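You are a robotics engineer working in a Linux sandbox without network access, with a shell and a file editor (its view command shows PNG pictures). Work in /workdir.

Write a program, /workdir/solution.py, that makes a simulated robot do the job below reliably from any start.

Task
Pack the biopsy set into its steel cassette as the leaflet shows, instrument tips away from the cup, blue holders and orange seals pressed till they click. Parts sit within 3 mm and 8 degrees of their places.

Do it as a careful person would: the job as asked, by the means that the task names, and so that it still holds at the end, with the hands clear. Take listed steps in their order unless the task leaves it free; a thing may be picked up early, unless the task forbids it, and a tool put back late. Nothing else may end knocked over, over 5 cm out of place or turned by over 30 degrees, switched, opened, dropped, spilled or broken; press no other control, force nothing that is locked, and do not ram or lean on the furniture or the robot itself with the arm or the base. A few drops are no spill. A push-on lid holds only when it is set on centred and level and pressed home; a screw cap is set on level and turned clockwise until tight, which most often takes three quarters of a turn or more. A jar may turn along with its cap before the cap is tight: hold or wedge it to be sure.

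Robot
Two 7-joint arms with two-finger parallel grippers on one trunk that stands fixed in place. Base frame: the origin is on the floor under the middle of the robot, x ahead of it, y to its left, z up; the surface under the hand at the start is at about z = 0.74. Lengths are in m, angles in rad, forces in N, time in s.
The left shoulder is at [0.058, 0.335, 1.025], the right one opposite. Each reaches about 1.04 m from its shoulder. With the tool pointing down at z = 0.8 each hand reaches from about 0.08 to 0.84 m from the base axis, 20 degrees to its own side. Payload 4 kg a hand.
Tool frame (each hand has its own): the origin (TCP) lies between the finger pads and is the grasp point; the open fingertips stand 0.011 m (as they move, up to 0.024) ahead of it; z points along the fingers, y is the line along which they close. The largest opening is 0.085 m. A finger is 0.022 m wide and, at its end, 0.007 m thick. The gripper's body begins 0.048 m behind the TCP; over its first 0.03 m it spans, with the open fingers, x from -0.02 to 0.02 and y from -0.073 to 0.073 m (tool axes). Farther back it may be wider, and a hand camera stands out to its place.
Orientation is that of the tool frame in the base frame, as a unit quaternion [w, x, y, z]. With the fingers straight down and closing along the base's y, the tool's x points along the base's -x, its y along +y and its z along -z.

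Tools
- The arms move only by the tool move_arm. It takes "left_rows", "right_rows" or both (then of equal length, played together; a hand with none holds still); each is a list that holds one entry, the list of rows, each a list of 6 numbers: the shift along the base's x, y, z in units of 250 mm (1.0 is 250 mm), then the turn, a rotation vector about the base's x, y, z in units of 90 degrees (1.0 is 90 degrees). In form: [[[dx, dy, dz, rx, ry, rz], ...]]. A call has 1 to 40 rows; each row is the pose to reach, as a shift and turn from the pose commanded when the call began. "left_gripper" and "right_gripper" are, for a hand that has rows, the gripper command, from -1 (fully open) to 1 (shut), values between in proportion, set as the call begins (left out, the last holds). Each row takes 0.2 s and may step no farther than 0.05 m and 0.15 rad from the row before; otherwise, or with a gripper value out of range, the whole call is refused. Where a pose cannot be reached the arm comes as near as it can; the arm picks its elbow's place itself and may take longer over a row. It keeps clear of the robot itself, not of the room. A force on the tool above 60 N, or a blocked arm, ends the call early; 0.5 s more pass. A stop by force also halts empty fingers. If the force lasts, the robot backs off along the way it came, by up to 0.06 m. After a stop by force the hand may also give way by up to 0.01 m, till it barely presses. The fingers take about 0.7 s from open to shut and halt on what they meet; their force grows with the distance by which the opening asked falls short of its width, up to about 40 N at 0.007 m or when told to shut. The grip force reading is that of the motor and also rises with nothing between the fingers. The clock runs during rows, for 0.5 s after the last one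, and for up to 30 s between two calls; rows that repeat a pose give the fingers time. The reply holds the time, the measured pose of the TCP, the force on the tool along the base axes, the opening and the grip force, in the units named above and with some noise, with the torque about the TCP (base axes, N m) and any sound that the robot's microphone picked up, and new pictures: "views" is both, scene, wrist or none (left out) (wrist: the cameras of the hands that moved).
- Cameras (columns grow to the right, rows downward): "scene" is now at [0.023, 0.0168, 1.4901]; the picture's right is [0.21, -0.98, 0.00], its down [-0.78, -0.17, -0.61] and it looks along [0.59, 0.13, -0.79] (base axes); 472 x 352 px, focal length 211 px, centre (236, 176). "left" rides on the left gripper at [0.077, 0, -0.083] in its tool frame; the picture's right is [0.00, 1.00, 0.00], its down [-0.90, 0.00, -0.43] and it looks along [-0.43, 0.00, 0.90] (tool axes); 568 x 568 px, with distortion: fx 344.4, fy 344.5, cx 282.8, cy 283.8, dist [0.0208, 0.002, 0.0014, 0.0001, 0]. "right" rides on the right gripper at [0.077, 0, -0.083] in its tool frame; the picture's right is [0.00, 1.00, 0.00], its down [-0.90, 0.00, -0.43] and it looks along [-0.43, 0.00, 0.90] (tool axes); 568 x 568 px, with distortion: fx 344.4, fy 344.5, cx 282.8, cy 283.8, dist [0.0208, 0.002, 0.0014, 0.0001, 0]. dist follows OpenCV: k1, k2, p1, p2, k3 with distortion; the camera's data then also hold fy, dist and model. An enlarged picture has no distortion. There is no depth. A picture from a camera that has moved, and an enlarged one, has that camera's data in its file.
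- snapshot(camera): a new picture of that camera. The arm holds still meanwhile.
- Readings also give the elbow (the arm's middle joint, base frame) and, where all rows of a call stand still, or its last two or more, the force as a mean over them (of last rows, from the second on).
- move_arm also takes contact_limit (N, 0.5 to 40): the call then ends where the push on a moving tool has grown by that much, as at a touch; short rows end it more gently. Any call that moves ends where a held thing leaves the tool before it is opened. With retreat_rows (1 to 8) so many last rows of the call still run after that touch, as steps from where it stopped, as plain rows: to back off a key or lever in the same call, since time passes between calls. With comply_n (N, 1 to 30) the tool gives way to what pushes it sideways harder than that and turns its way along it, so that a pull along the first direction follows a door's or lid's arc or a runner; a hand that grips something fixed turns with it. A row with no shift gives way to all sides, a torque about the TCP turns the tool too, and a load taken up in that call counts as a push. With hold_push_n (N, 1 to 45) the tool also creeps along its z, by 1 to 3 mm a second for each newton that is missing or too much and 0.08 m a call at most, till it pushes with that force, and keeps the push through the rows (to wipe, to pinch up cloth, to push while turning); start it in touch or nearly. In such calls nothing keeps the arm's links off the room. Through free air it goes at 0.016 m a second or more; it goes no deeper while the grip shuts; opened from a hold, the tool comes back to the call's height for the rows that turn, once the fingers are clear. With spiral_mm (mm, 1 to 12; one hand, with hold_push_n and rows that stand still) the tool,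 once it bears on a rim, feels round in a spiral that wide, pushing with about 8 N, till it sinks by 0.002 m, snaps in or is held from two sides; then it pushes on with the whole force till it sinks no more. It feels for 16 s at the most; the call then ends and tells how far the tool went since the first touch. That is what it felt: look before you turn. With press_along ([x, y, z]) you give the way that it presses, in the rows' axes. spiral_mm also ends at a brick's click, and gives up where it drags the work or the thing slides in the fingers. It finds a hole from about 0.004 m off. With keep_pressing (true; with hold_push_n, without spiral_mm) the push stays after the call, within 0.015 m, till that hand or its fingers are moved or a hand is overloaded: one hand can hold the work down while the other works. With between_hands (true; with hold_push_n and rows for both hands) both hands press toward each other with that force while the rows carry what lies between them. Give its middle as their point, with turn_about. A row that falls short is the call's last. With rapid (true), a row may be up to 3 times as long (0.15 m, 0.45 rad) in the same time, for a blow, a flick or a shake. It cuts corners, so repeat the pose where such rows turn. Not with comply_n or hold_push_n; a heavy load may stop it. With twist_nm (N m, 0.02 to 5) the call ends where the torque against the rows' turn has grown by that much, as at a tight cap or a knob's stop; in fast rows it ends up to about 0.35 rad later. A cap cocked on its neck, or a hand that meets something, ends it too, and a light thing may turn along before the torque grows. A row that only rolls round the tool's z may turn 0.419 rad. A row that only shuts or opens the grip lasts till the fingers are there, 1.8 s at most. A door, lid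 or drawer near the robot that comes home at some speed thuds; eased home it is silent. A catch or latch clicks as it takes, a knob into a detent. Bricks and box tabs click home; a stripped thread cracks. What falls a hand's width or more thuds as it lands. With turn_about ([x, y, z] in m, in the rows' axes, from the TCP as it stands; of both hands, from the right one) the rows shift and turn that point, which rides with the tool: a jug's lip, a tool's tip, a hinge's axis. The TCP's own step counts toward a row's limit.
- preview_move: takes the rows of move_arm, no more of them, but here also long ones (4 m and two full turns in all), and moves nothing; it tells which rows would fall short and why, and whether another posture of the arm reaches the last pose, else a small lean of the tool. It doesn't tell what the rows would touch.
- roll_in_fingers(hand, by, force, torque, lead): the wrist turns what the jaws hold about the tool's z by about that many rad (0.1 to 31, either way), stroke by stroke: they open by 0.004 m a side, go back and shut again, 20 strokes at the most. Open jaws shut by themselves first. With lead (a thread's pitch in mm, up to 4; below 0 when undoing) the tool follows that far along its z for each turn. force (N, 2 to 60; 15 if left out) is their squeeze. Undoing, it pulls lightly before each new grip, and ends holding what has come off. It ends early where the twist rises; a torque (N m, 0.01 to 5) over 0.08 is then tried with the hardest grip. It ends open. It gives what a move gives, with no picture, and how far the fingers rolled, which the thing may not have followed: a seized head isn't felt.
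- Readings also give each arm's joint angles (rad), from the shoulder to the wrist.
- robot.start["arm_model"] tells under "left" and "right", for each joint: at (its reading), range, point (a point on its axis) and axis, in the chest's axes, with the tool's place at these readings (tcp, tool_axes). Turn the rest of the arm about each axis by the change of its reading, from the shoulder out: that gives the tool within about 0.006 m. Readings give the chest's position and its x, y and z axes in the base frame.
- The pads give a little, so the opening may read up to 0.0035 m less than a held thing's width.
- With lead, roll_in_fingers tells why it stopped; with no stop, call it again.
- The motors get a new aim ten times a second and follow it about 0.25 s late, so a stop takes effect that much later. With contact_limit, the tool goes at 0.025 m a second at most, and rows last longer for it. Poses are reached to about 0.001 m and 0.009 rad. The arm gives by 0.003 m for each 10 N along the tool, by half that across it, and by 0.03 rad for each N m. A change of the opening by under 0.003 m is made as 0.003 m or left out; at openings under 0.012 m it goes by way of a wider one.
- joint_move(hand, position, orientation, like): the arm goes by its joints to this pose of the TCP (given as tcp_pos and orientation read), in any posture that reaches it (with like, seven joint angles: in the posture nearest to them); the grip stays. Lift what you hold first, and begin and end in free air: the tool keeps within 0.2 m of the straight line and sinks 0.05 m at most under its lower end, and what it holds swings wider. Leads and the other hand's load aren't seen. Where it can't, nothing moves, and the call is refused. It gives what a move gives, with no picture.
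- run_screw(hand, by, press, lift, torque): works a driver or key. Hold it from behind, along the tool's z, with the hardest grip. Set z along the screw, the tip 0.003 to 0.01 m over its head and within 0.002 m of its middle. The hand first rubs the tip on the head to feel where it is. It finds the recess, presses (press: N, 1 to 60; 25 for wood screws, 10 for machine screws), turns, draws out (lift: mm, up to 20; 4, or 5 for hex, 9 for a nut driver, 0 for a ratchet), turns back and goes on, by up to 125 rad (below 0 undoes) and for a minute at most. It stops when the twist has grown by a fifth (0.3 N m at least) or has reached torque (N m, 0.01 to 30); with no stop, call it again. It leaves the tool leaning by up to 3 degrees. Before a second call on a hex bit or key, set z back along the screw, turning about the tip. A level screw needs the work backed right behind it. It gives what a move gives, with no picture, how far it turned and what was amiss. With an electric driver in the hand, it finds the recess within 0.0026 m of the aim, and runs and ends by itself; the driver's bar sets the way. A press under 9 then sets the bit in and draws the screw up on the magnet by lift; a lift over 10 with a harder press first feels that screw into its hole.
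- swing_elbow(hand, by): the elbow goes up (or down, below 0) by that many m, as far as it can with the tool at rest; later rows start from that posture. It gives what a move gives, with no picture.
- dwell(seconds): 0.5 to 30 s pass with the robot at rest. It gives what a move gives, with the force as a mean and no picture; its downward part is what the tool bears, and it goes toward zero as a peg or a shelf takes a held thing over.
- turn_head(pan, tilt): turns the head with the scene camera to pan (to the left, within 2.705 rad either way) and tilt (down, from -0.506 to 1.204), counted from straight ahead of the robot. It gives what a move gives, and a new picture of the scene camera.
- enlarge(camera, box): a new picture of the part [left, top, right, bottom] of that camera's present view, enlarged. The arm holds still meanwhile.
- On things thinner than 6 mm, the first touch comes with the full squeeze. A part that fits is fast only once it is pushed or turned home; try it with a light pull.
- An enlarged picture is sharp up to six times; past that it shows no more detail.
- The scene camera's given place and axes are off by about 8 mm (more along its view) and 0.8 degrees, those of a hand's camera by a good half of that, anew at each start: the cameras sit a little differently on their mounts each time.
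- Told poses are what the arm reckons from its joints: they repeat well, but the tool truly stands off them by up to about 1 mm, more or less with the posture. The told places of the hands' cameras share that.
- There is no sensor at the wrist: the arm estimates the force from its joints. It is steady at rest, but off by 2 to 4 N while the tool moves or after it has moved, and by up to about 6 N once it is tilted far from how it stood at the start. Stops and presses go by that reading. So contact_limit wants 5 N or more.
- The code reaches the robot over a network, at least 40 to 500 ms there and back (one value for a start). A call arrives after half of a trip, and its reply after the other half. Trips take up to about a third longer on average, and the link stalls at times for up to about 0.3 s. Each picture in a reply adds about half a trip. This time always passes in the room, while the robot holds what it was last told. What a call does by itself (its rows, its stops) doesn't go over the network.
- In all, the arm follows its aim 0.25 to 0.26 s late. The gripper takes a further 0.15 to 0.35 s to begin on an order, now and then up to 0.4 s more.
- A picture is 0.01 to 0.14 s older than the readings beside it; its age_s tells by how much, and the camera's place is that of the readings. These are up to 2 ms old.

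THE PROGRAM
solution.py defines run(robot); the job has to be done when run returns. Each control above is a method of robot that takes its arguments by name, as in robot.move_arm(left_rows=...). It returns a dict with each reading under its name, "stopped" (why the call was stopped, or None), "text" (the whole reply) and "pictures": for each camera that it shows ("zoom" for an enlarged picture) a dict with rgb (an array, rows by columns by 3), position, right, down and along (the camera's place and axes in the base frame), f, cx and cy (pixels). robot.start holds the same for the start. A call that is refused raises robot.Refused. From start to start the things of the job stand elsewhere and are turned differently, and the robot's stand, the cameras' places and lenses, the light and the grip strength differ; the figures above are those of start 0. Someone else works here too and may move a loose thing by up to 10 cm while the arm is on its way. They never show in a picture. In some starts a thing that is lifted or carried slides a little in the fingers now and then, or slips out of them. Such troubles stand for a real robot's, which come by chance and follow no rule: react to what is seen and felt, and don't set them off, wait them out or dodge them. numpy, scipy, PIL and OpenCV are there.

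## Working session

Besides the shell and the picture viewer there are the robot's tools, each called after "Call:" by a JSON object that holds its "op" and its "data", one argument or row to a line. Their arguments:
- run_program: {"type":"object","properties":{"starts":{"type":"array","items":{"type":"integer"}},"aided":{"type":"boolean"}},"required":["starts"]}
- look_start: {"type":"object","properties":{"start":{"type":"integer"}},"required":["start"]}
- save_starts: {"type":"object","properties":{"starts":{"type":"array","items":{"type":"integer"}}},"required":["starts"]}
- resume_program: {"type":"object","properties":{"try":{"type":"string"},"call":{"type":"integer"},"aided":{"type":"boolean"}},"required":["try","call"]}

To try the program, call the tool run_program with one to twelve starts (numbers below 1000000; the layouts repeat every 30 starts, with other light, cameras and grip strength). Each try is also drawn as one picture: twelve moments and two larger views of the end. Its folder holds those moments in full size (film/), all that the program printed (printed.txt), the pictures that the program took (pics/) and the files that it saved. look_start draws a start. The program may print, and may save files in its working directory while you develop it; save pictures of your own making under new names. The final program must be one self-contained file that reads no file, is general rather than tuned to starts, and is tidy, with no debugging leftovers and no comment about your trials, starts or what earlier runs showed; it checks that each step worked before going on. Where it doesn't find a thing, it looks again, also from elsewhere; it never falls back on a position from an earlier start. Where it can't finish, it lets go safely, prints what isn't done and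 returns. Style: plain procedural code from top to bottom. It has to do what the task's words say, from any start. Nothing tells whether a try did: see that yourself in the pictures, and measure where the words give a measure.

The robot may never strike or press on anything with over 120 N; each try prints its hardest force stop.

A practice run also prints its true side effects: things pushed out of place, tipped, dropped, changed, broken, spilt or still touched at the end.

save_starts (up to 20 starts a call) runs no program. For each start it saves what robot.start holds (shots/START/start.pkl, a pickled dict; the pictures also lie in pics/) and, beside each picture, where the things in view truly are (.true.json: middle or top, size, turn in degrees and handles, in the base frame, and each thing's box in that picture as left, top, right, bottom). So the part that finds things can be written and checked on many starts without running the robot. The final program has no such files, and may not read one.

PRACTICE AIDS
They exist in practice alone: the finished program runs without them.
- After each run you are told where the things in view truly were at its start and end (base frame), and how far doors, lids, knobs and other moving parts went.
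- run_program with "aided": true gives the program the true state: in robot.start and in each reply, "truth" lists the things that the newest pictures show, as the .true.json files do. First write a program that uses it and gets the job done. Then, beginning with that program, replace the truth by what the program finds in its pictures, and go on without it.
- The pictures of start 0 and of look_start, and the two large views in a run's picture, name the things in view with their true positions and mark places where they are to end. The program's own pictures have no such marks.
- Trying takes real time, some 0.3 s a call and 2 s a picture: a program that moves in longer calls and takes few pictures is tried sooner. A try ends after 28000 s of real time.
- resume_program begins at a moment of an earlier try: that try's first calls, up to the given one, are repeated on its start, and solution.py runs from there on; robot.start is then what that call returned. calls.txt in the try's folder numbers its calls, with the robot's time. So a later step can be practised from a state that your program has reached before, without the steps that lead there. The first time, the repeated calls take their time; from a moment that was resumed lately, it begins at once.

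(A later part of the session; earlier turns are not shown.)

```bash
cd /workdir && cat src/c_arm.py src/d_cam.py src/e_see.py
```

```text
# ---------------------------------------------------------------- the arms

UPPER_ARM, FOREARM, WRIST = 0.421, 0.3145, 0.3095
JOINT_SIGNS = {"left": np.array([-1, 1, 1, 1, 1, 1, 1]), "right": np.array([1, 1, -1, 1, -1, 1, -1])}
DOWN = turn(X, 180)


def shoulder(hand):
    return np.array([0.06, 0.335 * SIDE[hand], 1.025])


def other(hand):
    return "left" if hand == "right" else "right"


def nearer_hand(point):
    return "left" if point[1] > 0 else "right"


def tool_from_joints(hand, joints):
    a = joints * JOINT_SIGNS[hand]
    pose = shift(*shoulder(hand))
    for i, link in enumerate((UPPER_ARM, FOREARM, WRIST)):
        pose = pose @ spin(Z * a[2 * i]) @ spin(Y * a[2 * i + 1]) @ shift(z=link)
    return pose @ spin(Z * (a[6] + np.pi))


def postures(hand, tools):
    """Elbow-up joint angles for many tool poses, and how strained each is (inf: out of reach)."""
    span = tools[:, :3, 3] - WRIST * tools[:, :3, 2] - shoulder(hand)
    distance = length(span)
    bend = np.arccos(np.clip((distance ** 2 - UPPER_ARM ** 2 - FOREARM ** 2) / (2 * UPPER_ARM * FOREARM), -1, 1))
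    clear_of_trunk = span[:, 0] > 0.14 + 0.55 * np.clip(-span[:, 1] * SIDE[hand] - 0.4, 0, 0.3)
    joints, least = np.zeros((len(tools), 7)), np.full(len(tools), np.inf)
    for swivel in (0 * bend, 0 * bend + 0.6, 0 * bend - 0.6):
        ahead, aside = FOREARM * np.sin(bend) * np.cos(swivel), FOREARM * np.sin(bend) * np.sin(swivel)
        out = np.sqrt(np.maximum(length(span[:, :2]) ** 2 - aside ** 2, 1e-6))
        pan = np.arctan2(span[:, 1], span[:, 0]) - np.arctan2(aside, out)
        pitch = np.arctan2(out, span[:, 2]) - np.arctan2(ahead, UPPER_ARM + FOREARM * np.cos(bend))
        forearm = Rotation.from_euler("ZYZ", np.c_[pan, pitch, swivel]) * Rotation.from_rotvec(np.outer(bend, Y))
        m = (forearm.inv().as_matrix() @ tools[:, :3, :3] * [-1, -1, 1]).transpose(1, 2, 0)
        twist, flex, roll = np.arctan2(m[1, 2], m[0, 2]), np.arccos(np.clip(m[2, 2], -1, 1)), np.arctan2(m[2, 1], -m[2, 0])
        excess = np.maximum(np.c_[0.8 - bend, flex - 1.7, 0.5 - flex, abs(twist) - 1.5, abs(roll) - 2.2], 0)
        cost = excess @ [4, 3, 6, 1.5, 2] + 0.4 * abs(swivel) + 0.05 * abs(roll)
        better = (cost < least) & (distance > 0.29) & (distance < 0.72) & clear_of_trunk
        better &= (np.abs(np.c_[flex, twist, roll, pan]) < [1.95, 2.6, 2.8, 1.9]).all(axis=1)
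        joints[better], least[better] = np.c_[pan, pitch, swivel, bend, twist, flex, roll][better], cost[better]
    return joints * JOINT_SIGNS[hand], least


def strain(hand, tool):
    return postures(hand, tool[None])[1][0]


def within_reach(hand, tool):
    """Draws a pose in toward the shoulder where it would stretch the arm straight."""
    span = tool[:3, 3] - WRIST * tool[:3, 2] - shoulder(hand)
    excess = length(span[:2]) - np.sqrt(max(0.722 ** 2 - span[2] ** 2, 0))
    return shift(*-max(excess, 0) * unit(span[:2])) @ tool


def tool_pose(hand):
    w, x, y, z = state["reply"][hand + "_orientation"]
    return shift(*state["reply"][hand + "_tcp_pos"]) @ spin(Rotation.from_quat([x, y, z, w]).as_rotvec())


def opening(hand):
    return state["reply"][hand + "_gripper_width"]


def force(hand):
    return np.array(state["reply"][hand + "_ft_force"])


def held_pose(hand):
    return tool_pose(hand) @ state["held"][hand]["pose"]


def check_grips():
    """Notices a part that has left the fingers, and notes the ground below as the place to look for it."""
    for hand, held in list(state["held"].items()):
        if opening(hand) < held["width"] - 6 * MM:
            pose = stood(held["name"], RESTS[KIND[held["name"]]][0][0], middle_of(held["name"], held_pose(hand)))
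            del state["held"][hand]
            if not state["held"]:
                state["loose"].append({"name": held["name"], "pose": pose, "quality": 1, "leeway": 0.1})
                note("LOST", held["name"])  #D
                raise Trouble("it slipped out of the fingers")


def take_reply(hand, reply, target):
    """Keeps the readings and the commanded pose; tells whether the call ran to its end."""
    state["reply"] = reply
    sounds = " ".join(line for line in reply["text"].splitlines() if line.startswith("heard"))
    state["clicks"] += sounds.count("snap") + sounds.count("click") - sounds.count("pop")
    complete = not reply["stopped"] and "out of reach" not in reply["text"]
    state["aim"][hand] = target if complete else tool_pose(hand)
    extra = [l[:230] for l in reply["text"].splitlines() if not l.startswith(("time", "left_", "right_", "chest", "head ", "left joints", "right joints"))]  #D
    note("    ", hand[0], brief(tool_pose(hand) @ DOWN), "err", np.round((tool_pose(hand) - target)[:3, 3] / MM, 1).tolist(), "F", force(hand).tolist(), "w", opening(hand), reply[hand + "_grasp_force"], *extra)  #D
    check_grips()
    return complete


def move(hand, *targets, width=None, step=0.04, rest=0, **options):
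    """Moves in straight lines through the targets; the fingers set off for the width at once."""
    path = [state["aim"][hand]]
    for target in targets or path[:1]:
        last = path[-1]
        way, swing = (target - last)[:3, 3], rotvec(target @ inverse(last))
        count = int(max(length(way) / step, length(swing) / 0.13)) + 1
        path += [placed_at(spin(swing * share) @ last, last[:3, 3] + way * share) for share in np.arange(1, count + 1) / count]
    path += path[-1:] * rest
    if width is not None:
        options[hand + "_gripper"] = float(np.clip(1 - 2 * width / 0.085, -1, 1))
    while len(path) > 1:
        rows = []
        for pose in path[1:41]:
            rows.append([*(pose - path[0])[:3, 3] / 0.25, *rotvec(pose @ inverse(path[0])) / (np.pi / 2)])
            if length(rows[-1][3:]) > 1.5:
                break
        path = path[len(rows):]
        options[hand + "_rows"] = [np.array(rows).tolist()]
        if not take_reply(hand, state["robot"].move_arm(**options), path[0]):
            return False
    return True


def swing_to(hand, target):
    """Goes to a pose in free air by the joints."""
    x, y, z, w = Rotation.from_matrix(target[:3, :3]).as_quat().tolist()
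    reply = state["robot"].joint_move(hand=hand, position=target[:3, 3].tolist(), orientation=[w, x, y, z],
                                      like=postures(hand, target[None])[0][0].tolist())
    return take_reply(hand, reply, target)


def outward(hand, point, lean, roll=0, sideways=0):
    """A tool orientation that leans away from the shoulder, with the camera on the far side."""
    return turn(Z, heading(point - shoulder(hand))) @ turn(Y, -lean) @ turn(X, sideways) @ turn(Z, roll) @ DOWN


# ---------------------------------------------------------------- keeping clear of things

def fingertip(width):
    """How far ahead of the TCP the fingertips stand."""
    return np.interp(width, [0, 0.036, 0.06, 0.085], [0.024, 0.023, 0.019, 0.0108])


def fingers(tool, width):
    return [("finger", tool @ turn(Z, angle) @ shift(0, width / 2, fingertip(width))) for angle in (0, 180)]


def skin(name, spacing):
    """Points spread over the surface of a shape."""
    points = [SHAPES[name]["corners"], SHAPES[name]["edges"][::2, 0]]
    for piece in SHAPES[name]["solids"]:
        ranges = [np.arange(values.min() + spacing / 2, values.max(), spacing) for values in piece["corners"].T]
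        grid = np.stack(np.meshgrid(*ranges), axis=-1).reshape(-1, 3)
        heights = grid @ piece["planes"][:, :3].T + piece["planes"][:, 3]
        height, normal = heights.max(axis=1), piece["planes"][heights.argmax(axis=1), :3]
        points.append((grid - height[:, None] * normal)[(height < 0) & (height > -spacing)])
    return np.vstack(points)


FINGER_SKIN, PALM_SKIN = skin("finger", 7 * MM), skin("palm", 14 * MM)


def gripper_points(width):
    return np.vstack([PALM_SKIN] + [apply(pose, FINGER_SKIN) for _, pose in fingers(np.eye(4), width)])


def fixtures():
    frames = {"table": "board", "board": "board", "floor": "cassette", "walls": "cassette", "leaflet": "leaflet"}
    return [(name, state[frame]) for name, frame in frames.items() if frame in state]


def packed_things():
    return [(name, state["cassette"] @ pose) for name, pose in state["packed"]]


def surroundings(but=None):
    return fixtures() + packed_things() + [(part["name"], part["pose"]) for part in state["loose"] if part is not but]


def obstacles(things):
    """The things' solids, each drawn down to the ground: bounding boxes and planes."""
    bounds, planes = [], []
    for name, pose in things:
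        for piece in SHAPES[name]["solids"]:
            corners, normals = apply(pose, piece["corners"]), piece["planes"][:, :3] @ pose[:3, :3].T
            normals[:, 2] = np.maximum(normals[:, 2], 0)
            normals = np.vstack([unit(normals[length(normals) > 0.05]), Z])
            bounds.append([[*corners.min(axis=0)[:2], 0], corners.max(axis=0)])
            planes.append((normals.T, (corners @ normals.T).max(axis=0)))
    return np.array(bounds).reshape(-1, 2, 3) + [[-15 * MM], [15 * MM]], planes


def gaps(points, solids):
    """How far the points stay from each solid near them; below zero they are inside."""
    bounds, planes = solids
    result = [15 * MM]
    for i in np.flatnonzero(((bounds[:, 0] < points.max(axis=0)) & (bounds[:, 1] > points.min(axis=0))).all(axis=1)):
        near = points[points[:, 2] < bounds[i, 1, 2]]
        near = near[((near > bounds[i, 0]) & (near < bounds[i, 1])).all(axis=1)]
        if len(near):
            result.append((near @ planes[i][0] - planes[i][1]).max(axis=1).min())
    return np.array(result)


def safe_way(hand, target, width):
    """Waypoints to a pose that turn the tool as its joints would and pass over or in front of things."""
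    start, begin, end = state["aim"][hand], np.array(state["reply"][hand + "_joint angles"]), postures(hand, target[None])[0][0]
    count = int(max(length((target - start)[:3, 3]) / 0.03, np.abs(end - begin).max() / 0.15,
                    length(rotvec(target @ inverse(start))) / 0.11)) + 2
    errors = [rotvec(pose @ inverse(tool_from_joints(hand, joints))) for pose, joints in ((start, begin), (target, end))]
    way = np.array([placed_at(spin(errors[0] * (1 - s) + errors[1] * s) @ tool_from_joints(hand, begin * (1 - s) + end * s),
                              (start * (1 - s) + target * s)[:3, 3]) for s in np.linspace(0, 1, count)])
    body, idle = gripper_points(max(width, opening(hand))), other(hand)
    if hand in state["held"]:
        held = state["held"][hand]
        body = np.vstack([body, apply(held["pose"], SHAPES[held["name"]]["edges"][:, 0])])
    things = surroundings() + [("palm", tool_pose(idle)), *fingers(tool_pose(idle), opening(idle))]
    solids = obstacles(things + ([(state["held"][idle]["name"], held_pose(idle))] if idle in state["held"] else []))
    for rise, back in sorted(itertools.product(np.arange(0, 0.33, 0.015), (0, 0.06, 0.12, 0.2)), key=sum):
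        raised = way.copy()
        raised[:, 2, 3] = np.maximum(way[:, 2, 3], way[:, 2, 3].min() + rise)
        detour = raised.copy()
        detour[:, 0, 3] = np.minimum(way[:, 0, 3], way[:, 0, 3].max() - back)
        path = [within_reach(hand, pose) for pose in (raised[0], *detour, raised[-1])]
        if all(gaps(apply((a + b) / 2, body), solids).min() > 7 * MM and gaps(apply(b, body), solids).min() > 7 * MM
               for a, b in zip(path[:1] + path, path)):
            way = [b for a, b in zip([start] + path, path) if not np.allclose(a, b, atol=1e-5)]
            pauses = [[b] * 2 * int(b[2, 3] > a[2, 3] + 5 * MM) for a, b in ((start, path[0]), (target, path[-1]))]
            return pauses[0] + way + pauses[1] + [target]
    raise Trouble("no clear way")


def travel(hand, target, width=None):
    """Brings a hand through free air to a pose."""
    way = safe_way(hand, target, width or 0)
    if not move(hand, *way, width=width):
        if state["reply"]["stopped"]:
            raise Trouble("stopped on the way")
        note("    short of the way, going by joints")  #D
        above = shift(z=0.07) @ target
        if not (move(hand, shift(z=0.07) @ tool_pose(hand)) and swing_to(hand, above) and move(hand, target)):
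            raise Trouble("out of reach")


def park(hand):
    spot = np.array([0.36, 0.52 * SIDE[hand], 1.03])
    if length(tool_pose(hand)[:3, 3] - spot) > 0.02:
        travel(hand, placed_at(outward(hand, spot, -5), spot))


# ---------------------------------------------------------------- the hand cameras

TABLE_HEIGHT, FLOOR_HEIGHT = 0.74, 0.012
HOLE_PITCH, HOLE_ROWS, ROWS_UNDER_RIBS = 11 * MM, np.array([5, 9]), (0, 8)

# The tool's lean, roll and sideways tilt (degrees), the cassette's distance and how far aside it is in the picture.
CALIBRATION_VIEWS = ((25, 0, 0, 0.33, 0), (22, 80, 0, 0.27, 0), (12, 130, 0, 0.3, 0), (32, 0, 22, 0.25, 0),
                     (20, 0, 0, 0.28, -0.4), (20, 0, 0, 0.28, 0.4), (32, 0, -22, 0.27, 0), (18, -85, 0, 0.26, 0))


def told_camera(picture):
    axes = np.array([picture["right"], picture["down"], picture["along"]]).T
    return shift(*picture["position"]) @ spin(Rotation.from_matrix(axes).as_rotvec())


def project(view, points):
    local = apply(inverse(view["camera"]), points)
    return view["centre"] + view["f"] * local[..., :2] / np.maximum(local[..., 2:], 1e-3)


def cast(view, pixels, height):
    """Where the rays through these pixels meet a level plane."""
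    pixels = np.atleast_2d(pixels)
    rays = np.c_[(pixels - view["centre"]) / view["f"], np.ones(len(pixels))] @ view["camera"][:3, :3].T
    eye = view["camera"][:3, 3]
    return eye + rays * (height - eye[2]) / np.minimum(rays[:, 2:], -0.05)


def rectify(view, image, plane, half, pixel):
    """The picture as it falls on the x-y plane of a pose; that origin is the middle pixel."""
    count = np.round(np.multiply(half, [1, 1]) / pixel).astype(int)
    cells = np.array([[pixel, 0, -count[0] * pixel], [0, pixel, -count[1] * pixel], [0, 0, 0], [0, 0, 1]])
    lens = np.array([[view["f"], 0, view["centre"][0]], [0, view["f"], view["centre"][1]], [0, 0, 1]])
    excess = pixel / pixel_size(view, plane[:3, 3])
    if excess > 1.3:
        image = cv2.GaussianBlur(image, (0, 0), 0.4 * excess)
    return cv2.warpPerspective(image, lens @ (inverse(view["camera"]) @ plane)[:3] @ cells, tuple(2 * count + 1),
                               flags=cv2.INTER_LINEAR | cv2.WARP_INVERSE_MAP, borderMode=cv2.BORDER_REPLICATE)


def pixel_size(view, point):
    return length(point - view["camera"][:3, 3]) / view["f"]


def photo(hand, point, half):
    """Lets the arm come to rest and takes an enlarged picture that reaches `half` to each side of a point."""
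    state["reply"] = state["robot"].dwell(seconds=0.7)
    lens = state["lens"][hand]
    size = len(lens["rgb"])
    whole = {"camera": tool_pose(hand) @ state["mount"][hand] @ state["skew"][hand],
             "f": lens["f"], "centre": np.array([lens["cx"], lens["cy"]])}
    reach = np.clip(half * lens["f"] / apply(inverse(whole["camera"]), point)[2], size / 12, size / 2 - 4)
< truncated lines 307-454 >
...cast(view, pixels, floor_for(x)[2, 3])) - holes)[:, :2] / MM

    if len(holes) >= 8:
        x = least_squares(lambda x: np.r_[errors(x).ravel(), x * [0.02, 0.02, 0.5, 0.15]], [*slip / MM, 0],
                          loss="cauchy", f_scale=0.2).x
        agreeing = np.sum(length(errors(x)) < 0.35)
        note("    cassette", len(holes), agreeing, np.round(x, 2).tolist())  #D
        if agreeing >= max(8, len(holes) / 2):
            state["cassette"] = floor_for(x)


# ---------------------------------------------------------------- finding things in pictures

# The quality of a fit is the share of a shape's edges that the pictures show.
POOR_FIT, FAIR_FIT, GOOD_FIT = 0.42, 0.48, 0.6


def hidden(points, eye, things):
    """Which points these things keep from the eye's sight."""
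    covered = np.zeros(len(points), bool)
    for name, pose in things:
        local = apply(inverse(pose), points)
        sight = apply(inverse(pose), eye) - local
        for piece in SHAPES[name]["solids"]:
            normals, offsets = piece["planes"][:, :3].T, piece["planes"][:, 3]
            rate = sight @ normals + 1e-12
            crossing = -(local @ normals + offsets + 0.15 * MM) / rate
            covered |= np.where(rate > 0, crossing, 1).min(axis=1) > np.where(rate < 0, crossing, 0).max(axis=1)
    return covered


def in_sight(view, points, things):
    pixels = project(view, points)
    seen = ((pixels > 4) & (pixels < len(view["rgb"]) - 5)).all(axis=1)
    seen[seen] = ~hidden(points[seen], view["camera"][:3, 3], [*things, *fingers(view["tool"], view["width"])])
    return seen


def outline(view, name, pose):
    """The points of a shape's outline and creases that a view shows, and the edges' directions there."""
    points, directions, n1, n2 = SHAPES[name]["edges"].transpose(1, 0, 2)
    sight = apply(inverse(pose), view["camera"][:3, 3]) - points
    faces = (n1 * sight).sum(axis=1) > 0, (n2 * sight).sum(axis=1) > 0
    shown = (faces[0] != faces[1]) | (faces[0] & ((n1 * n2).sum(axis=1) < 0.5))
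    points, directions = apply(pose, points[shown]), directions[shown] @ pose[:3, :3].T
    shown = ~hidden(points, view["camera"][:3, 3], [(name, pose)])
    return points[shown], directions[shown]


def edge_offsets(view, pixels, normals, reach):
    """How far along its normal each pixel's edge lies, within `reach` pixels, and how distinct it is."""
    stride = max(reach / 6, 0.5)
    steps = np.arange(-9, 10) * stride
    image = cv2.GaussianBlur(view["rgb"], (0, 0), max(0.6, 0.7 * stride))
    along = np.c_[-normals[:, 1], normals[:, 0]] * stride
    profile = sum(cv2.remap(image, np.float32((pixels + k * along)[:, None] + steps[:, None] * normals[:, None]),
                            None, cv2.INTER_LINEAR, borderMode=cv2.BORDER_REPLICATE) for k in (-2, 0, 2)) / 3
    slope = length(profile[:, 2:] - profile[:, :-2]) / (length(profile.mean(axis=1))[:, None] + 40)
    before, at, after = slope[:, :-2], slope[:, 1:-1], slope[:, 2:]
    peaks = np.where((at >= before) & (at > after), at, 0)
    best = (peaks / (peaks + 0.08) * np.exp(-(steps[2:-2] / stride / 7) ** 2)).argmax(axis=1)
    before, at, after, peak = (a[np.arange(len(best)), best] for a in (before, at, after, peaks))
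    offsets = steps[2:-2][best] + 0.5 * stride * (after - before) / np.maximum(2 * at - before - after, 1e-6)
    return np.clip(offsets, -8 * stride, 8 * stride), peak ** 2 / (peak ** 2 + 0.03 ** 2)


def refine(views, name, pose, slack, reaches=(4, 2.5, 1.5, 1), axes=np.eye(4), screens=()):
    """Draws a shape onto the edges in the views. Returns its pose and the share of its edges found.

    slack tells how far it may be off along the axes (mm) and about them (degrees).
    """
    slack = np.array(slack) * ([MM] * 3 + [np.pi / 180] * 3)
    frame, start, total = placed_at(axes, apply(pose, SHAPES[name]["middle"])), pose, np.zeros(6)
    for reach in reaches:
        rows, missing, lever = [], 0, placed_at(axes, apply(pose, SHAPES[name]["middle"]))
        for view in views:
            points, directions = outline(view, name, pose)
            seen = in_sight(view, points, screens)
            points, directions, missing = points[seen], directions[seen], missing + np.sum(~seen)
            if len(points) < 12:
                continue
            pixels, scale = project(view, points), pixel_size(view, frame[:3, 3]) / MM
            normals = unit(project(view, points + MM * directions) - pixels) @ [[0, 1], [-1, 0]]
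            offsets, weights = edge_offsets(view, pixels, normals, reach / scale)
            slopes = [((project(view, apply(lever @ nudge(step) @ inverse(lever), points)) - pixels) * normals).sum(axis=1)
                      for step in np.eye(6) * 1e-5]
            rows.append(np.c_[np.transpose(slopes) * 1e5 * scale * slack, offsets * scale, weights,
                              np.full(len(points), max(0.25, 0.7 * scale))])
        if not rows:
            return pose, 0.0
        rows = np.vstack(rows)
        slopes, offsets, weights, fine = rows[:, :6], *rows[:, 6:].T
        step = np.zeros(6)
        for tolerance in (0.6 * reach, 0.4 * reach, 0.25 * reach, 0.2 * reach):
            trust = weights / (1 + ((offsets - slopes @ step) / tolerance) ** 2) ** 2 / tolerance ** 2 * 30 / len(rows)
            step = np.linalg.solve(slopes.T * trust @ slopes + np.eye(6), slopes.T * trust @ offsets - total)
        total += step
        pose = frame @ nudge(total * slack) @ inverse(frame) @ start
    return pose, np.sum(weights * np.exp(-((offsets - slopes @ step) / (2 * fine)) ** 2)) / (len(rows) + 0.25 * missing)


def likeness(rgb, colour):
    """How well pixels match a colour, from 0 to 1; shade counts for little."""
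    wanted = np.log(np.float32(colour) + 10)
    excess = np.log(np.maximum(rgb, 0) + 10) - wanted
    shade = excess.mean(axis=-1)
    hue = length(excess - shade[..., None]) / (0.07 + 0.3 * length(wanted - wanted.mean()))
    return np.exp(-hue ** 2 - (shade / 0.6) ** 2)


def colour_match(view, name, pose):
    """How well the coloured solid of a part agrees with the picture."""
    part = SHAPES[name]
    points = apply(pose, part["middle"] + 0.7 * (part["solids"][0]["edges"][:, 0] - part["middle"]))
    pixels = project(view, points[in_sight(view, points, [])]).round().astype(int)
    return likeness(view["rgb"][pixels[:, 1], pixels[:, 0]], part["colour"]).mean() if len(pixels) else 0.0


def ground_at(point, name=None):
    """The height at which a part rests there: on its stand, the cassette's floor, the board or the table."""
    x, y, _ = apply(inverse(state["board"]), point) / MM
    if name in INSTRUMENTS and abs(x + 74) < 15 and abs(y - 221) < 60:
        level = 17.7
    elif name == "lid" and abs(x + 83) < 40 and abs(y) < 40:
        level = 16
    elif abs(x - 80) < 70 and abs(y) < 115:
        level = 12
    else:
        level = 8 if abs(x) < 170 and abs(y) < 290 else 0
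    return state["board"][2, 3] + level * MM


def stood(name, orientation, spot):
    """The pose of a shape that stands on the ground with its middle over a spot."""
    middle, corners = (apply(orientation, SHAPES[name][key]) for key in ("middle", "corners"))
    return placed_at(orientation, [*(spot - middle)[:2], ground_at(spot, name) - corners[:, 2].min()])


def stood_in_line(view, name, orientation, pixel):
    """The same, with its middle on the ray through a pixel."""
    pose = stood(name, orientation, cast(view, pixel, state["board"][2, 3] + 15 * MM)[0])
    return stood(name, orientation, cast(view, pixel, apply(pose, SHAPES[name]["middle"])[2])[0])


def edge_field(view, plane, half, pixel):
    """The strength and direction of the edges on a plane, as two channels of the doubled angle."""
    image = np.log(cv2.GaussianBlur(rectify(view, view["rgb"], plane, half, pixel), (0, 0), 0.7) + 25)
    slope = (cv2.Sobel(image, cv2.CV_32F, 1, 0) + 1j * cv2.Sobel(image, cv2.CV_32F, 0, 1)) / 8
    field = (slope ** 2).sum(axis=2) / ((np.abs(slope) ** 2).sum(axis=2) + 0.025 ** 2)
    return np.float32(np.dstack([field.real, field.imag]))


def scan(view, name, pixel, orientations, reach):
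    """Slides a shape's outline about a pixel in each orientation. Returns scores and poses, best first."""
    level = shift(*cast(view, pixel, state["board"][2, 3] + 8 * MM)[0])
    cell = np.clip(SHAPES[name]["size"] / 110, 0.7 * MM, 2 * MM)
    radius, leeway = int((0.62 * SHAPES[name]["size"] + 16 * MM) / cell), int(reach / cell)
    field = edge_field(view, level, (radius + leeway) * cell, cell)
    results = []
    for orientation in orientations:
        points, directions = outline(view, name, stood_in_line(view, name, orientation, pixel))
        a, b = ((cast(view, project(view, p), level[2, 3]) - level[:3, 3]) / cell for p in (points, points + MM * directions))
        doubled = 2 * np.arctan2((b - a)[:, 1], (b - a)[:, 0])
        cells = np.clip(a[:, :2].round().astype(int) + radius, 0, 2 * radius)
        kernel = np.zeros((2 * radius + 1, 2 * radius + 1, 2), np.float32)
        np.add.at(kernel, (cells[:, 1], cells[:, 0]), -np.c_[np.cos(doubled), np.sin(doubled)] / len(points))
        _, score, _, (u, v) = cv2.minMaxLoc(cv2.matchTemplate(field, kernel, cv2.TM_CCORR))
        spot = apply(level, np.array([u - leeway, v - leeway, 0]) * cell)
        results.append((score, stood_in_line(view, name, orientation, project(view, spot))))
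    return sorted(results, key=lambda result: -result[0])


def coloured_spots(view, name):
    """The pixels at which a part's colour gathers in a patch of about its size."""
    middle = cast(view, [len(view["rgb"]) / 2] * 2, state["board"][2, 3] + 15 * MM)[0]
    scale = pixel_size(view, middle)
    small = cv2.resize(view["rgb"], None, fx=0.5, fy=0.5, interpolation=cv2.INTER_AREA)
    like = likeness(small, SHAPES[name]["colour"])
    sigma = np.ptp(SHAPES[name]["solids"][0]["corners"], axis=0).max() / 4 / (2 * scale)
    gathered = cv2.GaussianBlur(like, (0, 0), sigma) - cv2.GaussianBlur(like, (0, 0), 2.5 * sigma)
    peaks = (gathered >= cv2.dilate(gathered, np.ones((2 * int(1.5 * sigma) + 3,) * 2))) & (gathered > 0.025)
    pixels = (np.argwhere(peaks)[np.argsort(-gathered[peaks]), ::-1] * 2 + 0.5).reshape(-1, 2)
    spots = cast(view, pixels, middle[2])
    along = apply(inverse(state["board"]), spots)[:, 0]
    return pixels[(along > -0.215) & (along < 0.37) & in_sight(view, spots, screens())][:14 if name in ("cup", "white bush") else 6]


def middle_of(name, pose):
    return apply(pose, SHAPES[name]["middle"])


def core(name, pose):
    """Points inside the coloured solid of a part."""
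    return apply(pose, 0.8 * SHAPES[name]["solids"][0]["edges"][:, 0] + 0.2 * SHAPES[name]["middle"])


def overlap(first, second):
    return cKDTree(core(*first)).query(core(*second))[0].min() < 2.5 * MM or length(middle_of(*first) - middle_of(*second)) < 11 * MM


def possible(name, pose, solids):
    """Whether a part could be there: on the table, and inside no fixture and no packed part."""
    upper = core(name, pose)
    upper = upper[upper[:, 2] >= np.percentile(upper[:, 2], 75)]
    return (apply(inverse(state["board"]), middle_of(name, pose))[0] > -0.212 and gaps(upper, solids).min() > -0.5 * MM
            and not any(overlap((name, pose), thing) for thing in packed_things() if thing[0] == name))


def screens():
    return [thing for thing in fixtures() if thing[0] in ("walls", "leaflet")]


def fit_loose(views, name, pose):
    """Fits a part. A wrong colour counts against the fit, and so does a pose that other things mimic easily."""
    tilt = 7 if name in ("bar", "block") else 4
    pose, quality = refine(views, name, pose, (5, 5, 3, tilt, tilt, 5), screens=screens())
    overturned = pose[2, 2] < (0.5 if name == "cup" else -0.7)
    quality *= min(1, 0.4 + max(colour_match(view, name, pose) for view in views)) * (0.8 if overturned else 1)
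    return {"name": name, "pose": pose, "quality": quality}


def guess_poses(view, name, any_way_up):
    """Level poses on the ground in which a part would explain a patch of its colour, the likeliest first."""
    size = SHAPES[name]["size"]
    step, guesses = int(np.clip(0.6 / size, 3, 15)), []
    for pixel in coloured_spots(view, name):
        for rest, period in RESTS[KIND[name]][:3 if any_way_up else 1 if name == "cup" else 2]:
            ranked = scan(view, name, pixel, [turn(Z, yaw) @ rest for yaw in range(0, period, step)], 0.2 * size + 6 * MM)
            turned_round = [r for r in ranked if angle_between(r[1][:3, 2], ranked[0][1][:3, 2]) > 120]
            guesses += ranked[:1] + turned_round[:1]
    return [pose for score, pose in sorted(guesses, key=lambda guess: -guess[0])
            if score > 0.2 and colour_match(view, name, pose) > 0.15]


def detect(view, name, any_way_up=False):
    """All that looks like this part in a view."""
    solids = obstacles(fixtures() + packed_things())
    found = [fit_loose([view], name, pose) for pose in guess_poses(view, name, any_way_up) if possible(name, pose, solids)]
    return [part for part in found if part["quality"] > 0.3 and possible(name, part["pose"], solids)]


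def steps_left():
    return [step for step in STEPS if not any(np.array_equal(step[1], place) for _, place in state["packed"])]


def count_loose(name):
    """How many parts of this name are not yet packed."""
    return [step[0] for step in steps_left()].count(name)


def remember(found):
    """Keeps, of the old and the new sightings, the best that agree with the set and with each other."""
    kept = []
    for part in sorted(found + state["loose"], key=lambda part: -part["quality"]):
        refuted = any(name == part["name"] and length(spot - middle_of(name, part["pose"])) < 10 * MM
                      and part["quality"] < quality + 0.1 for name, spot, quality in state["refuted"])
        if not refuted and [k["name"] for k in kept].count(part["name"]) < count_loose(part["name"]) and not any(
                overlap((part["name"], part["pose"]), (k["name"], k["pose"])) for k in kept):
            kept.append(part)
    state["loose"] = kept


def forget(part):
    state["loose"] = [kept for kept in state["loose"] if kept is not part]


def take_stock(view, but=None, any_way_up=None):
    """Brings the list of loose parts up to date with a view; what it fails to show counts as doubtful."""
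    for part in state["loose"]:
        if part["name"] != but and in_sight(view, core(part["name"], part["pose"]), screens()).mean() > 0.8:
            part["quality"] = max(0.2, fit_loose([view], part["name"], part["pose"])["quality"])
    remember([part for name in KIND if name != but and count_loose(name) for part in detect(view, name, name == any_way_up)])
    note("stock", "; ".join("%s %.2f %s" % (p["name"], p["quality"], np.round(middle_of(p["name"], p["pose"]) / MM).astype(int).tolist()) for p in state["loose"]))  #D
```

```bash
cd /workdir && sed -n 38,210p src/d_cam.py
```

```text
                               flags=cv2.INTER_LINEAR | cv2.WARP_INVERSE_MAP, borderMode=cv2.BORDER_REPLICATE)


def pixel_size(view, point):
    return length(point - view["camera"][:3, 3]) / view["f"]


def photo(hand, point, half):
    """Lets the arm come to rest and takes an enlarged picture that reaches `half` to each side of a point."""
    state["reply"] = state["robot"].dwell(seconds=0.7)
    lens = state["lens"][hand]
    size = len(lens["rgb"])
    whole = {"camera": tool_pose(hand) @ state["mount"][hand] @ state["skew"][hand],
             "f": lens["f"], "centre": np.array([lens["cx"], lens["cy"]])}
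    reach = np.clip(half * lens["f"] / apply(inverse(whole["camera"]), point)[2], size / 12, size / 2 - 4)
    middle = np.clip(project(whole, point), reach + 1, size - reach - 1)
    box = np.round([*middle - reach, *middle + reach]).astype(int).tolist()
    reply = state["robot"].enlarge(camera=hand, box=box)
    state["truth"] = reply.get("truth")  #D
    picture = reply["pictures"]["zoom"]
    told = told_camera(picture)
    view = {"rgb": picture["rgb"] * state["balance"][hand], "told": told, "camera": told @ state["skew"][hand],
            "f": picture["f"], "centre": np.array([picture["cx"], picture["cy"]]),
            "tool": tool_pose(hand), "width": opening(hand)}
    state["shots"] = state.get("shots", 0) + 1  #D
    view["n"] = state["shots"]  #D
    pickle.dump({**view, "hand": hand, "rgb": picture["rgb"], "balance": state["balance"][hand], "time": state["reply"]["time"], "state": {k: state[k] for k in state if k not in ("robot", "reply", "lens")}}, open("v%03d.pkl" % view["n"], "wb"))  #D
    note("    photo", view["n"], hand)  #D
    return view


def camera_at(hand, orientation, eye):
    """The tool pose that brings the hand's camera to a point."""
    return placed_at(orientation, eye - apply(orientation, state["mount"][hand][:3, 3]))


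def photo_from(hand, eye, spot, half):
    """Pictures a spot with the camera about at a point, as squarely as reach and room allow."""
    park(other(hand))
    options = []
    for lean, back in itertools.product(range(-17, 54, 5), (-0.12, -0.08, -0.04, 0, 0.04, 0.08, 0.14)):
        tool = camera_at(hand, outward(hand, eye, lean), eye - back * X)
        askance = angle_between(apply(inverse(tool @ state["mount"][hand]), spot), np.array([0, -0.2, 1]))
        options.append((strain(hand, tool) + abs(lean - 18) / 30 + (askance / 22) ** 4 + 25 * abs(back), len(options), tool))
    for cost, _, tool in sorted(options):
        if cost < np.inf and gaps(apply(tool, gripper_points(0.085)), obstacles(surroundings())).min() > 12 * MM:
            travel(hand, tool, width=0.085)
            return photo(hand, spot, half)
    raise Trouble("out of sight")


def floor_holes(view, floor, half):
    """Small round dark spots in the plane of the cassette's floor, as points of that plane."""
    pixel = 0.35 * MM
    grey = cv2.GaussianBlur(rectify(view, view["rgb"].mean(axis=2), floor, half, pixel), (0, 0), 0.8)
    ground = cv2.morphologyEx(grey, cv2.MORPH_CLOSE, cv2.getStructuringElement(cv2.MORPH_ELLIPSE, (15, 15)))
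    dark = 1 - grey / (ground + 1)
    _, _, stats, centres = cv2.connectedComponentsWithStats((dark > 0.25).astype(np.uint8))
    wide, high, area = stats[:, 2:].T
    good = (area > 30) & (area < 130) & (np.abs(wide - high) <= 2) & (area > 0.62 * wide * high)
    return np.c_[(centres[good] - np.array(grey.shape[::-1]) // 2) * pixel, np.zeros(good.sum())]


def grid_points(spots):
    """The spots that have two neighbours at the pitch of the grid and none nearer."""
    if len(spots) < 12:
        return spots[:0]
    distances = cKDTree(spots).query(spots, 3)[0][:, 1:]
    return spots[(np.abs(distances / HOLE_PITCH - 1) < 0.08).all(axis=1)]


def match_holes(view, floor):
    """Pairs the holes in a picture with the grid: their places on the floor and their pixels."""
    spots = grid_points(floor_holes(view, floor, (0.085, 0.125)))
    if len(spots) < 12:
        return None
    cells = spots[:, :2] / HOLE_PITCH
    seed = cells[np.argmin(length(cells - np.median(cells, axis=0)))]
    lattice = cells - seed + np.round(seed)
    for reach in (2.5, 4, 6, 9, 25):
        fits = (length(cells - seed) < reach) & (length(lattice - np.round(lattice)) < 0.25)
        if fits.sum() >= 12:
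            warp = cv2.findHomography(cells[fits], np.round(lattice[fits]))[0]
            lattice = lattice if warp is None else cv2.perspectiveTransform(cells[None], warp)[0]
    index, fits = np.round(lattice), length(lattice - np.round(lattice)) < 0.1
    best, best_score = None, 10
    for slip in itertools.product(range(-2, 3), repeat=2):
        holes = np.c_[(index - slip) * HOLE_PITCH, np.zeros(len(index))]
        kept = fits & (np.abs(index - slip) <= HOLE_ROWS).all(axis=1) & ~np.isin((index - slip)[:, 1], ROWS_UNDER_RIBS)
        kept &= ~hidden(apply(floor, holes), view["camera"][:3, 3], [("walls", floor)])
        score = kept.sum() - 2 * length(seed - np.round(seed) + slip)
        if score > best_score:
            best, best_score = (holes[kept], project(view, apply(floor, spots[kept]))), score
    return best


def find_cassette(hand):
    """Looks for the perforated floor from several places and returns its rough pose."""
    for x, y in ((0.6, 0.02), (0.6, 0.25), (0.6, -0.15), (0.42, 0.05)):
        level = shift(x + 0.05, y, TABLE_HEIGHT + FLOOR_HEIGHT)
        spots = grid_points(floor_holes(photo_from(hand, np.array([x, y, 1.12]), level[:3, 3], 0.24), level, 0.26))
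        if len(spots) > 60:
            spots = spots[length(spots - np.median(spots, axis=0)) < 0.14]
            links = spots[cKDTree(spots).query(spots, 2)[1][:, 1]] - spots
            level = level @ spin(Z * np.angle(((links[:, 0] + 1j * links[:, 1]) ** 4).sum()) / 4)
            local = apply(inverse(placed_at(level, 0)), spots)
            return level @ shift(*np.percentile(local, [3, 97], axis=0).mean(axis=0))
    raise Trouble("the cassette is not to be seen")


def calibrate(hand):
    """Finds how the camera sits on its hand, and the cassette's pose, from views of the floor's holes."""
    floor, sights, guess = state["cassette"], [], np.zeros(10)
    spread = np.array([5 * MM] * 3 + [0.01] * 3 + [0.02, 0.02, 5 * MM, 0.1])

    def floor_for(x):
        return floor @ shift(*x[6:9]) @ spin(Z * x[9])

    def misfit(x):
        errors = [(project({**view, "camera": view["told"] @ nudge(x)}, apply(floor_for(x), holes)) - pixels).ravel()
                  * pixel_size(view, floor[:3, 3]) / MM / np.sqrt(len(holes)) for view, holes, pixels in sights]
        return np.concatenate(errors + [0.1 * x / spread])

    for lean, roll, sideways, distance, aside in CALIBRATION_VIEWS:
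        for extra in (0, 6, 12, 18):
            orientation = outward(hand, floor[:3, 3], lean + extra, roll, sideways)
            sight = apply(orientation @ placed_at(state["mount"][hand], 0), unit(np.array([aside, -0.12, 1])))
            tool = camera_at(hand, orientation, floor[:3, 3] - distance * sight)
            if strain(hand, tool) < 2.5:
                break
        else:
            continue
        travel(hand, tool)
        view = photo(hand, floor[:3, 3], 0.125)
        match = match_holes(view, floor_for(guess))
        if match is not None:
            sights.append((view, *match))
            guess = least_squares(misfit, guess, loss="soft_l1", f_scale=0.02, x_scale=spread).x
            state["skew"][hand] = nudge(guess)
            note("calib", len(match[0]), np.round(guess / MM, 1).tolist(), "rms", np.round(np.sqrt((misfit(guess)[:-10] ** 2).sum() / len(sights)), 3))  #D
    if len(sights) < 4:
        raise Trouble("too few views of the cassette's floor")
    state["cassette"] = floor_for(guess)
    view = {**sights[0][0], "camera": sights[0][0]["told"] @ state["skew"][hand]}
    steel = np.median(rectify(view, view["rgb"], state["cassette"], (0.05, 0.09), MM).reshape(-1, 3), axis=0)
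    state["balance"][hand] = state["balance"][hand] * steel.mean() / steel
    note("cassette", brief(state["cassette"]), "steel", steel, "skew", brief(state["skew"][hand]))  #D


def sight_cassette(view):
    """Corrects the cassette's pose by the holes that a near view shows."""
    floor = state["cassette"]
    spots = floor_holes(view, floor, (0.064, 0.108))
    slip = np.angle(np.exp(2j * np.pi * spots / HOLE_PITCH).sum(axis=0)) / (2 * np.pi) * HOLE_PITCH
    holes = np.round((spots - slip) / HOLE_PITCH) * HOLE_PITCH
    near = length(spots - slip - holes) < 2.5 * MM
    holes, pixels = holes[near], project(view, apply(floor, spots[near]))

    def floor_for(x):
        return floor @ shift(*x[:3] * MM) @ turn(Z, x[3])

    def errors(x):
        return (apply(inverse(floor_for(x)), cast(view, pixels, floor_for(x)[2, 3])) - holes)[:, :2] / MM

    if len(holes) >= 8:
        x = least_squares(lambda x: np.r_[errors(x).ravel(), x * [0.02, 0.02, 0.5, 0.15]], [*slip / MM, 0],
                          loss="cauchy", f_scale=0.2).x
        agreeing = np.sum(length(errors(x)) < 0.35)
        note("    cassette", len(holes), agreeing, np.round(x, 2).tolist())  #D
        if agreeing >= max(8, len(holes) / 2):
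            state["cassette"] = floor_for(x)
```

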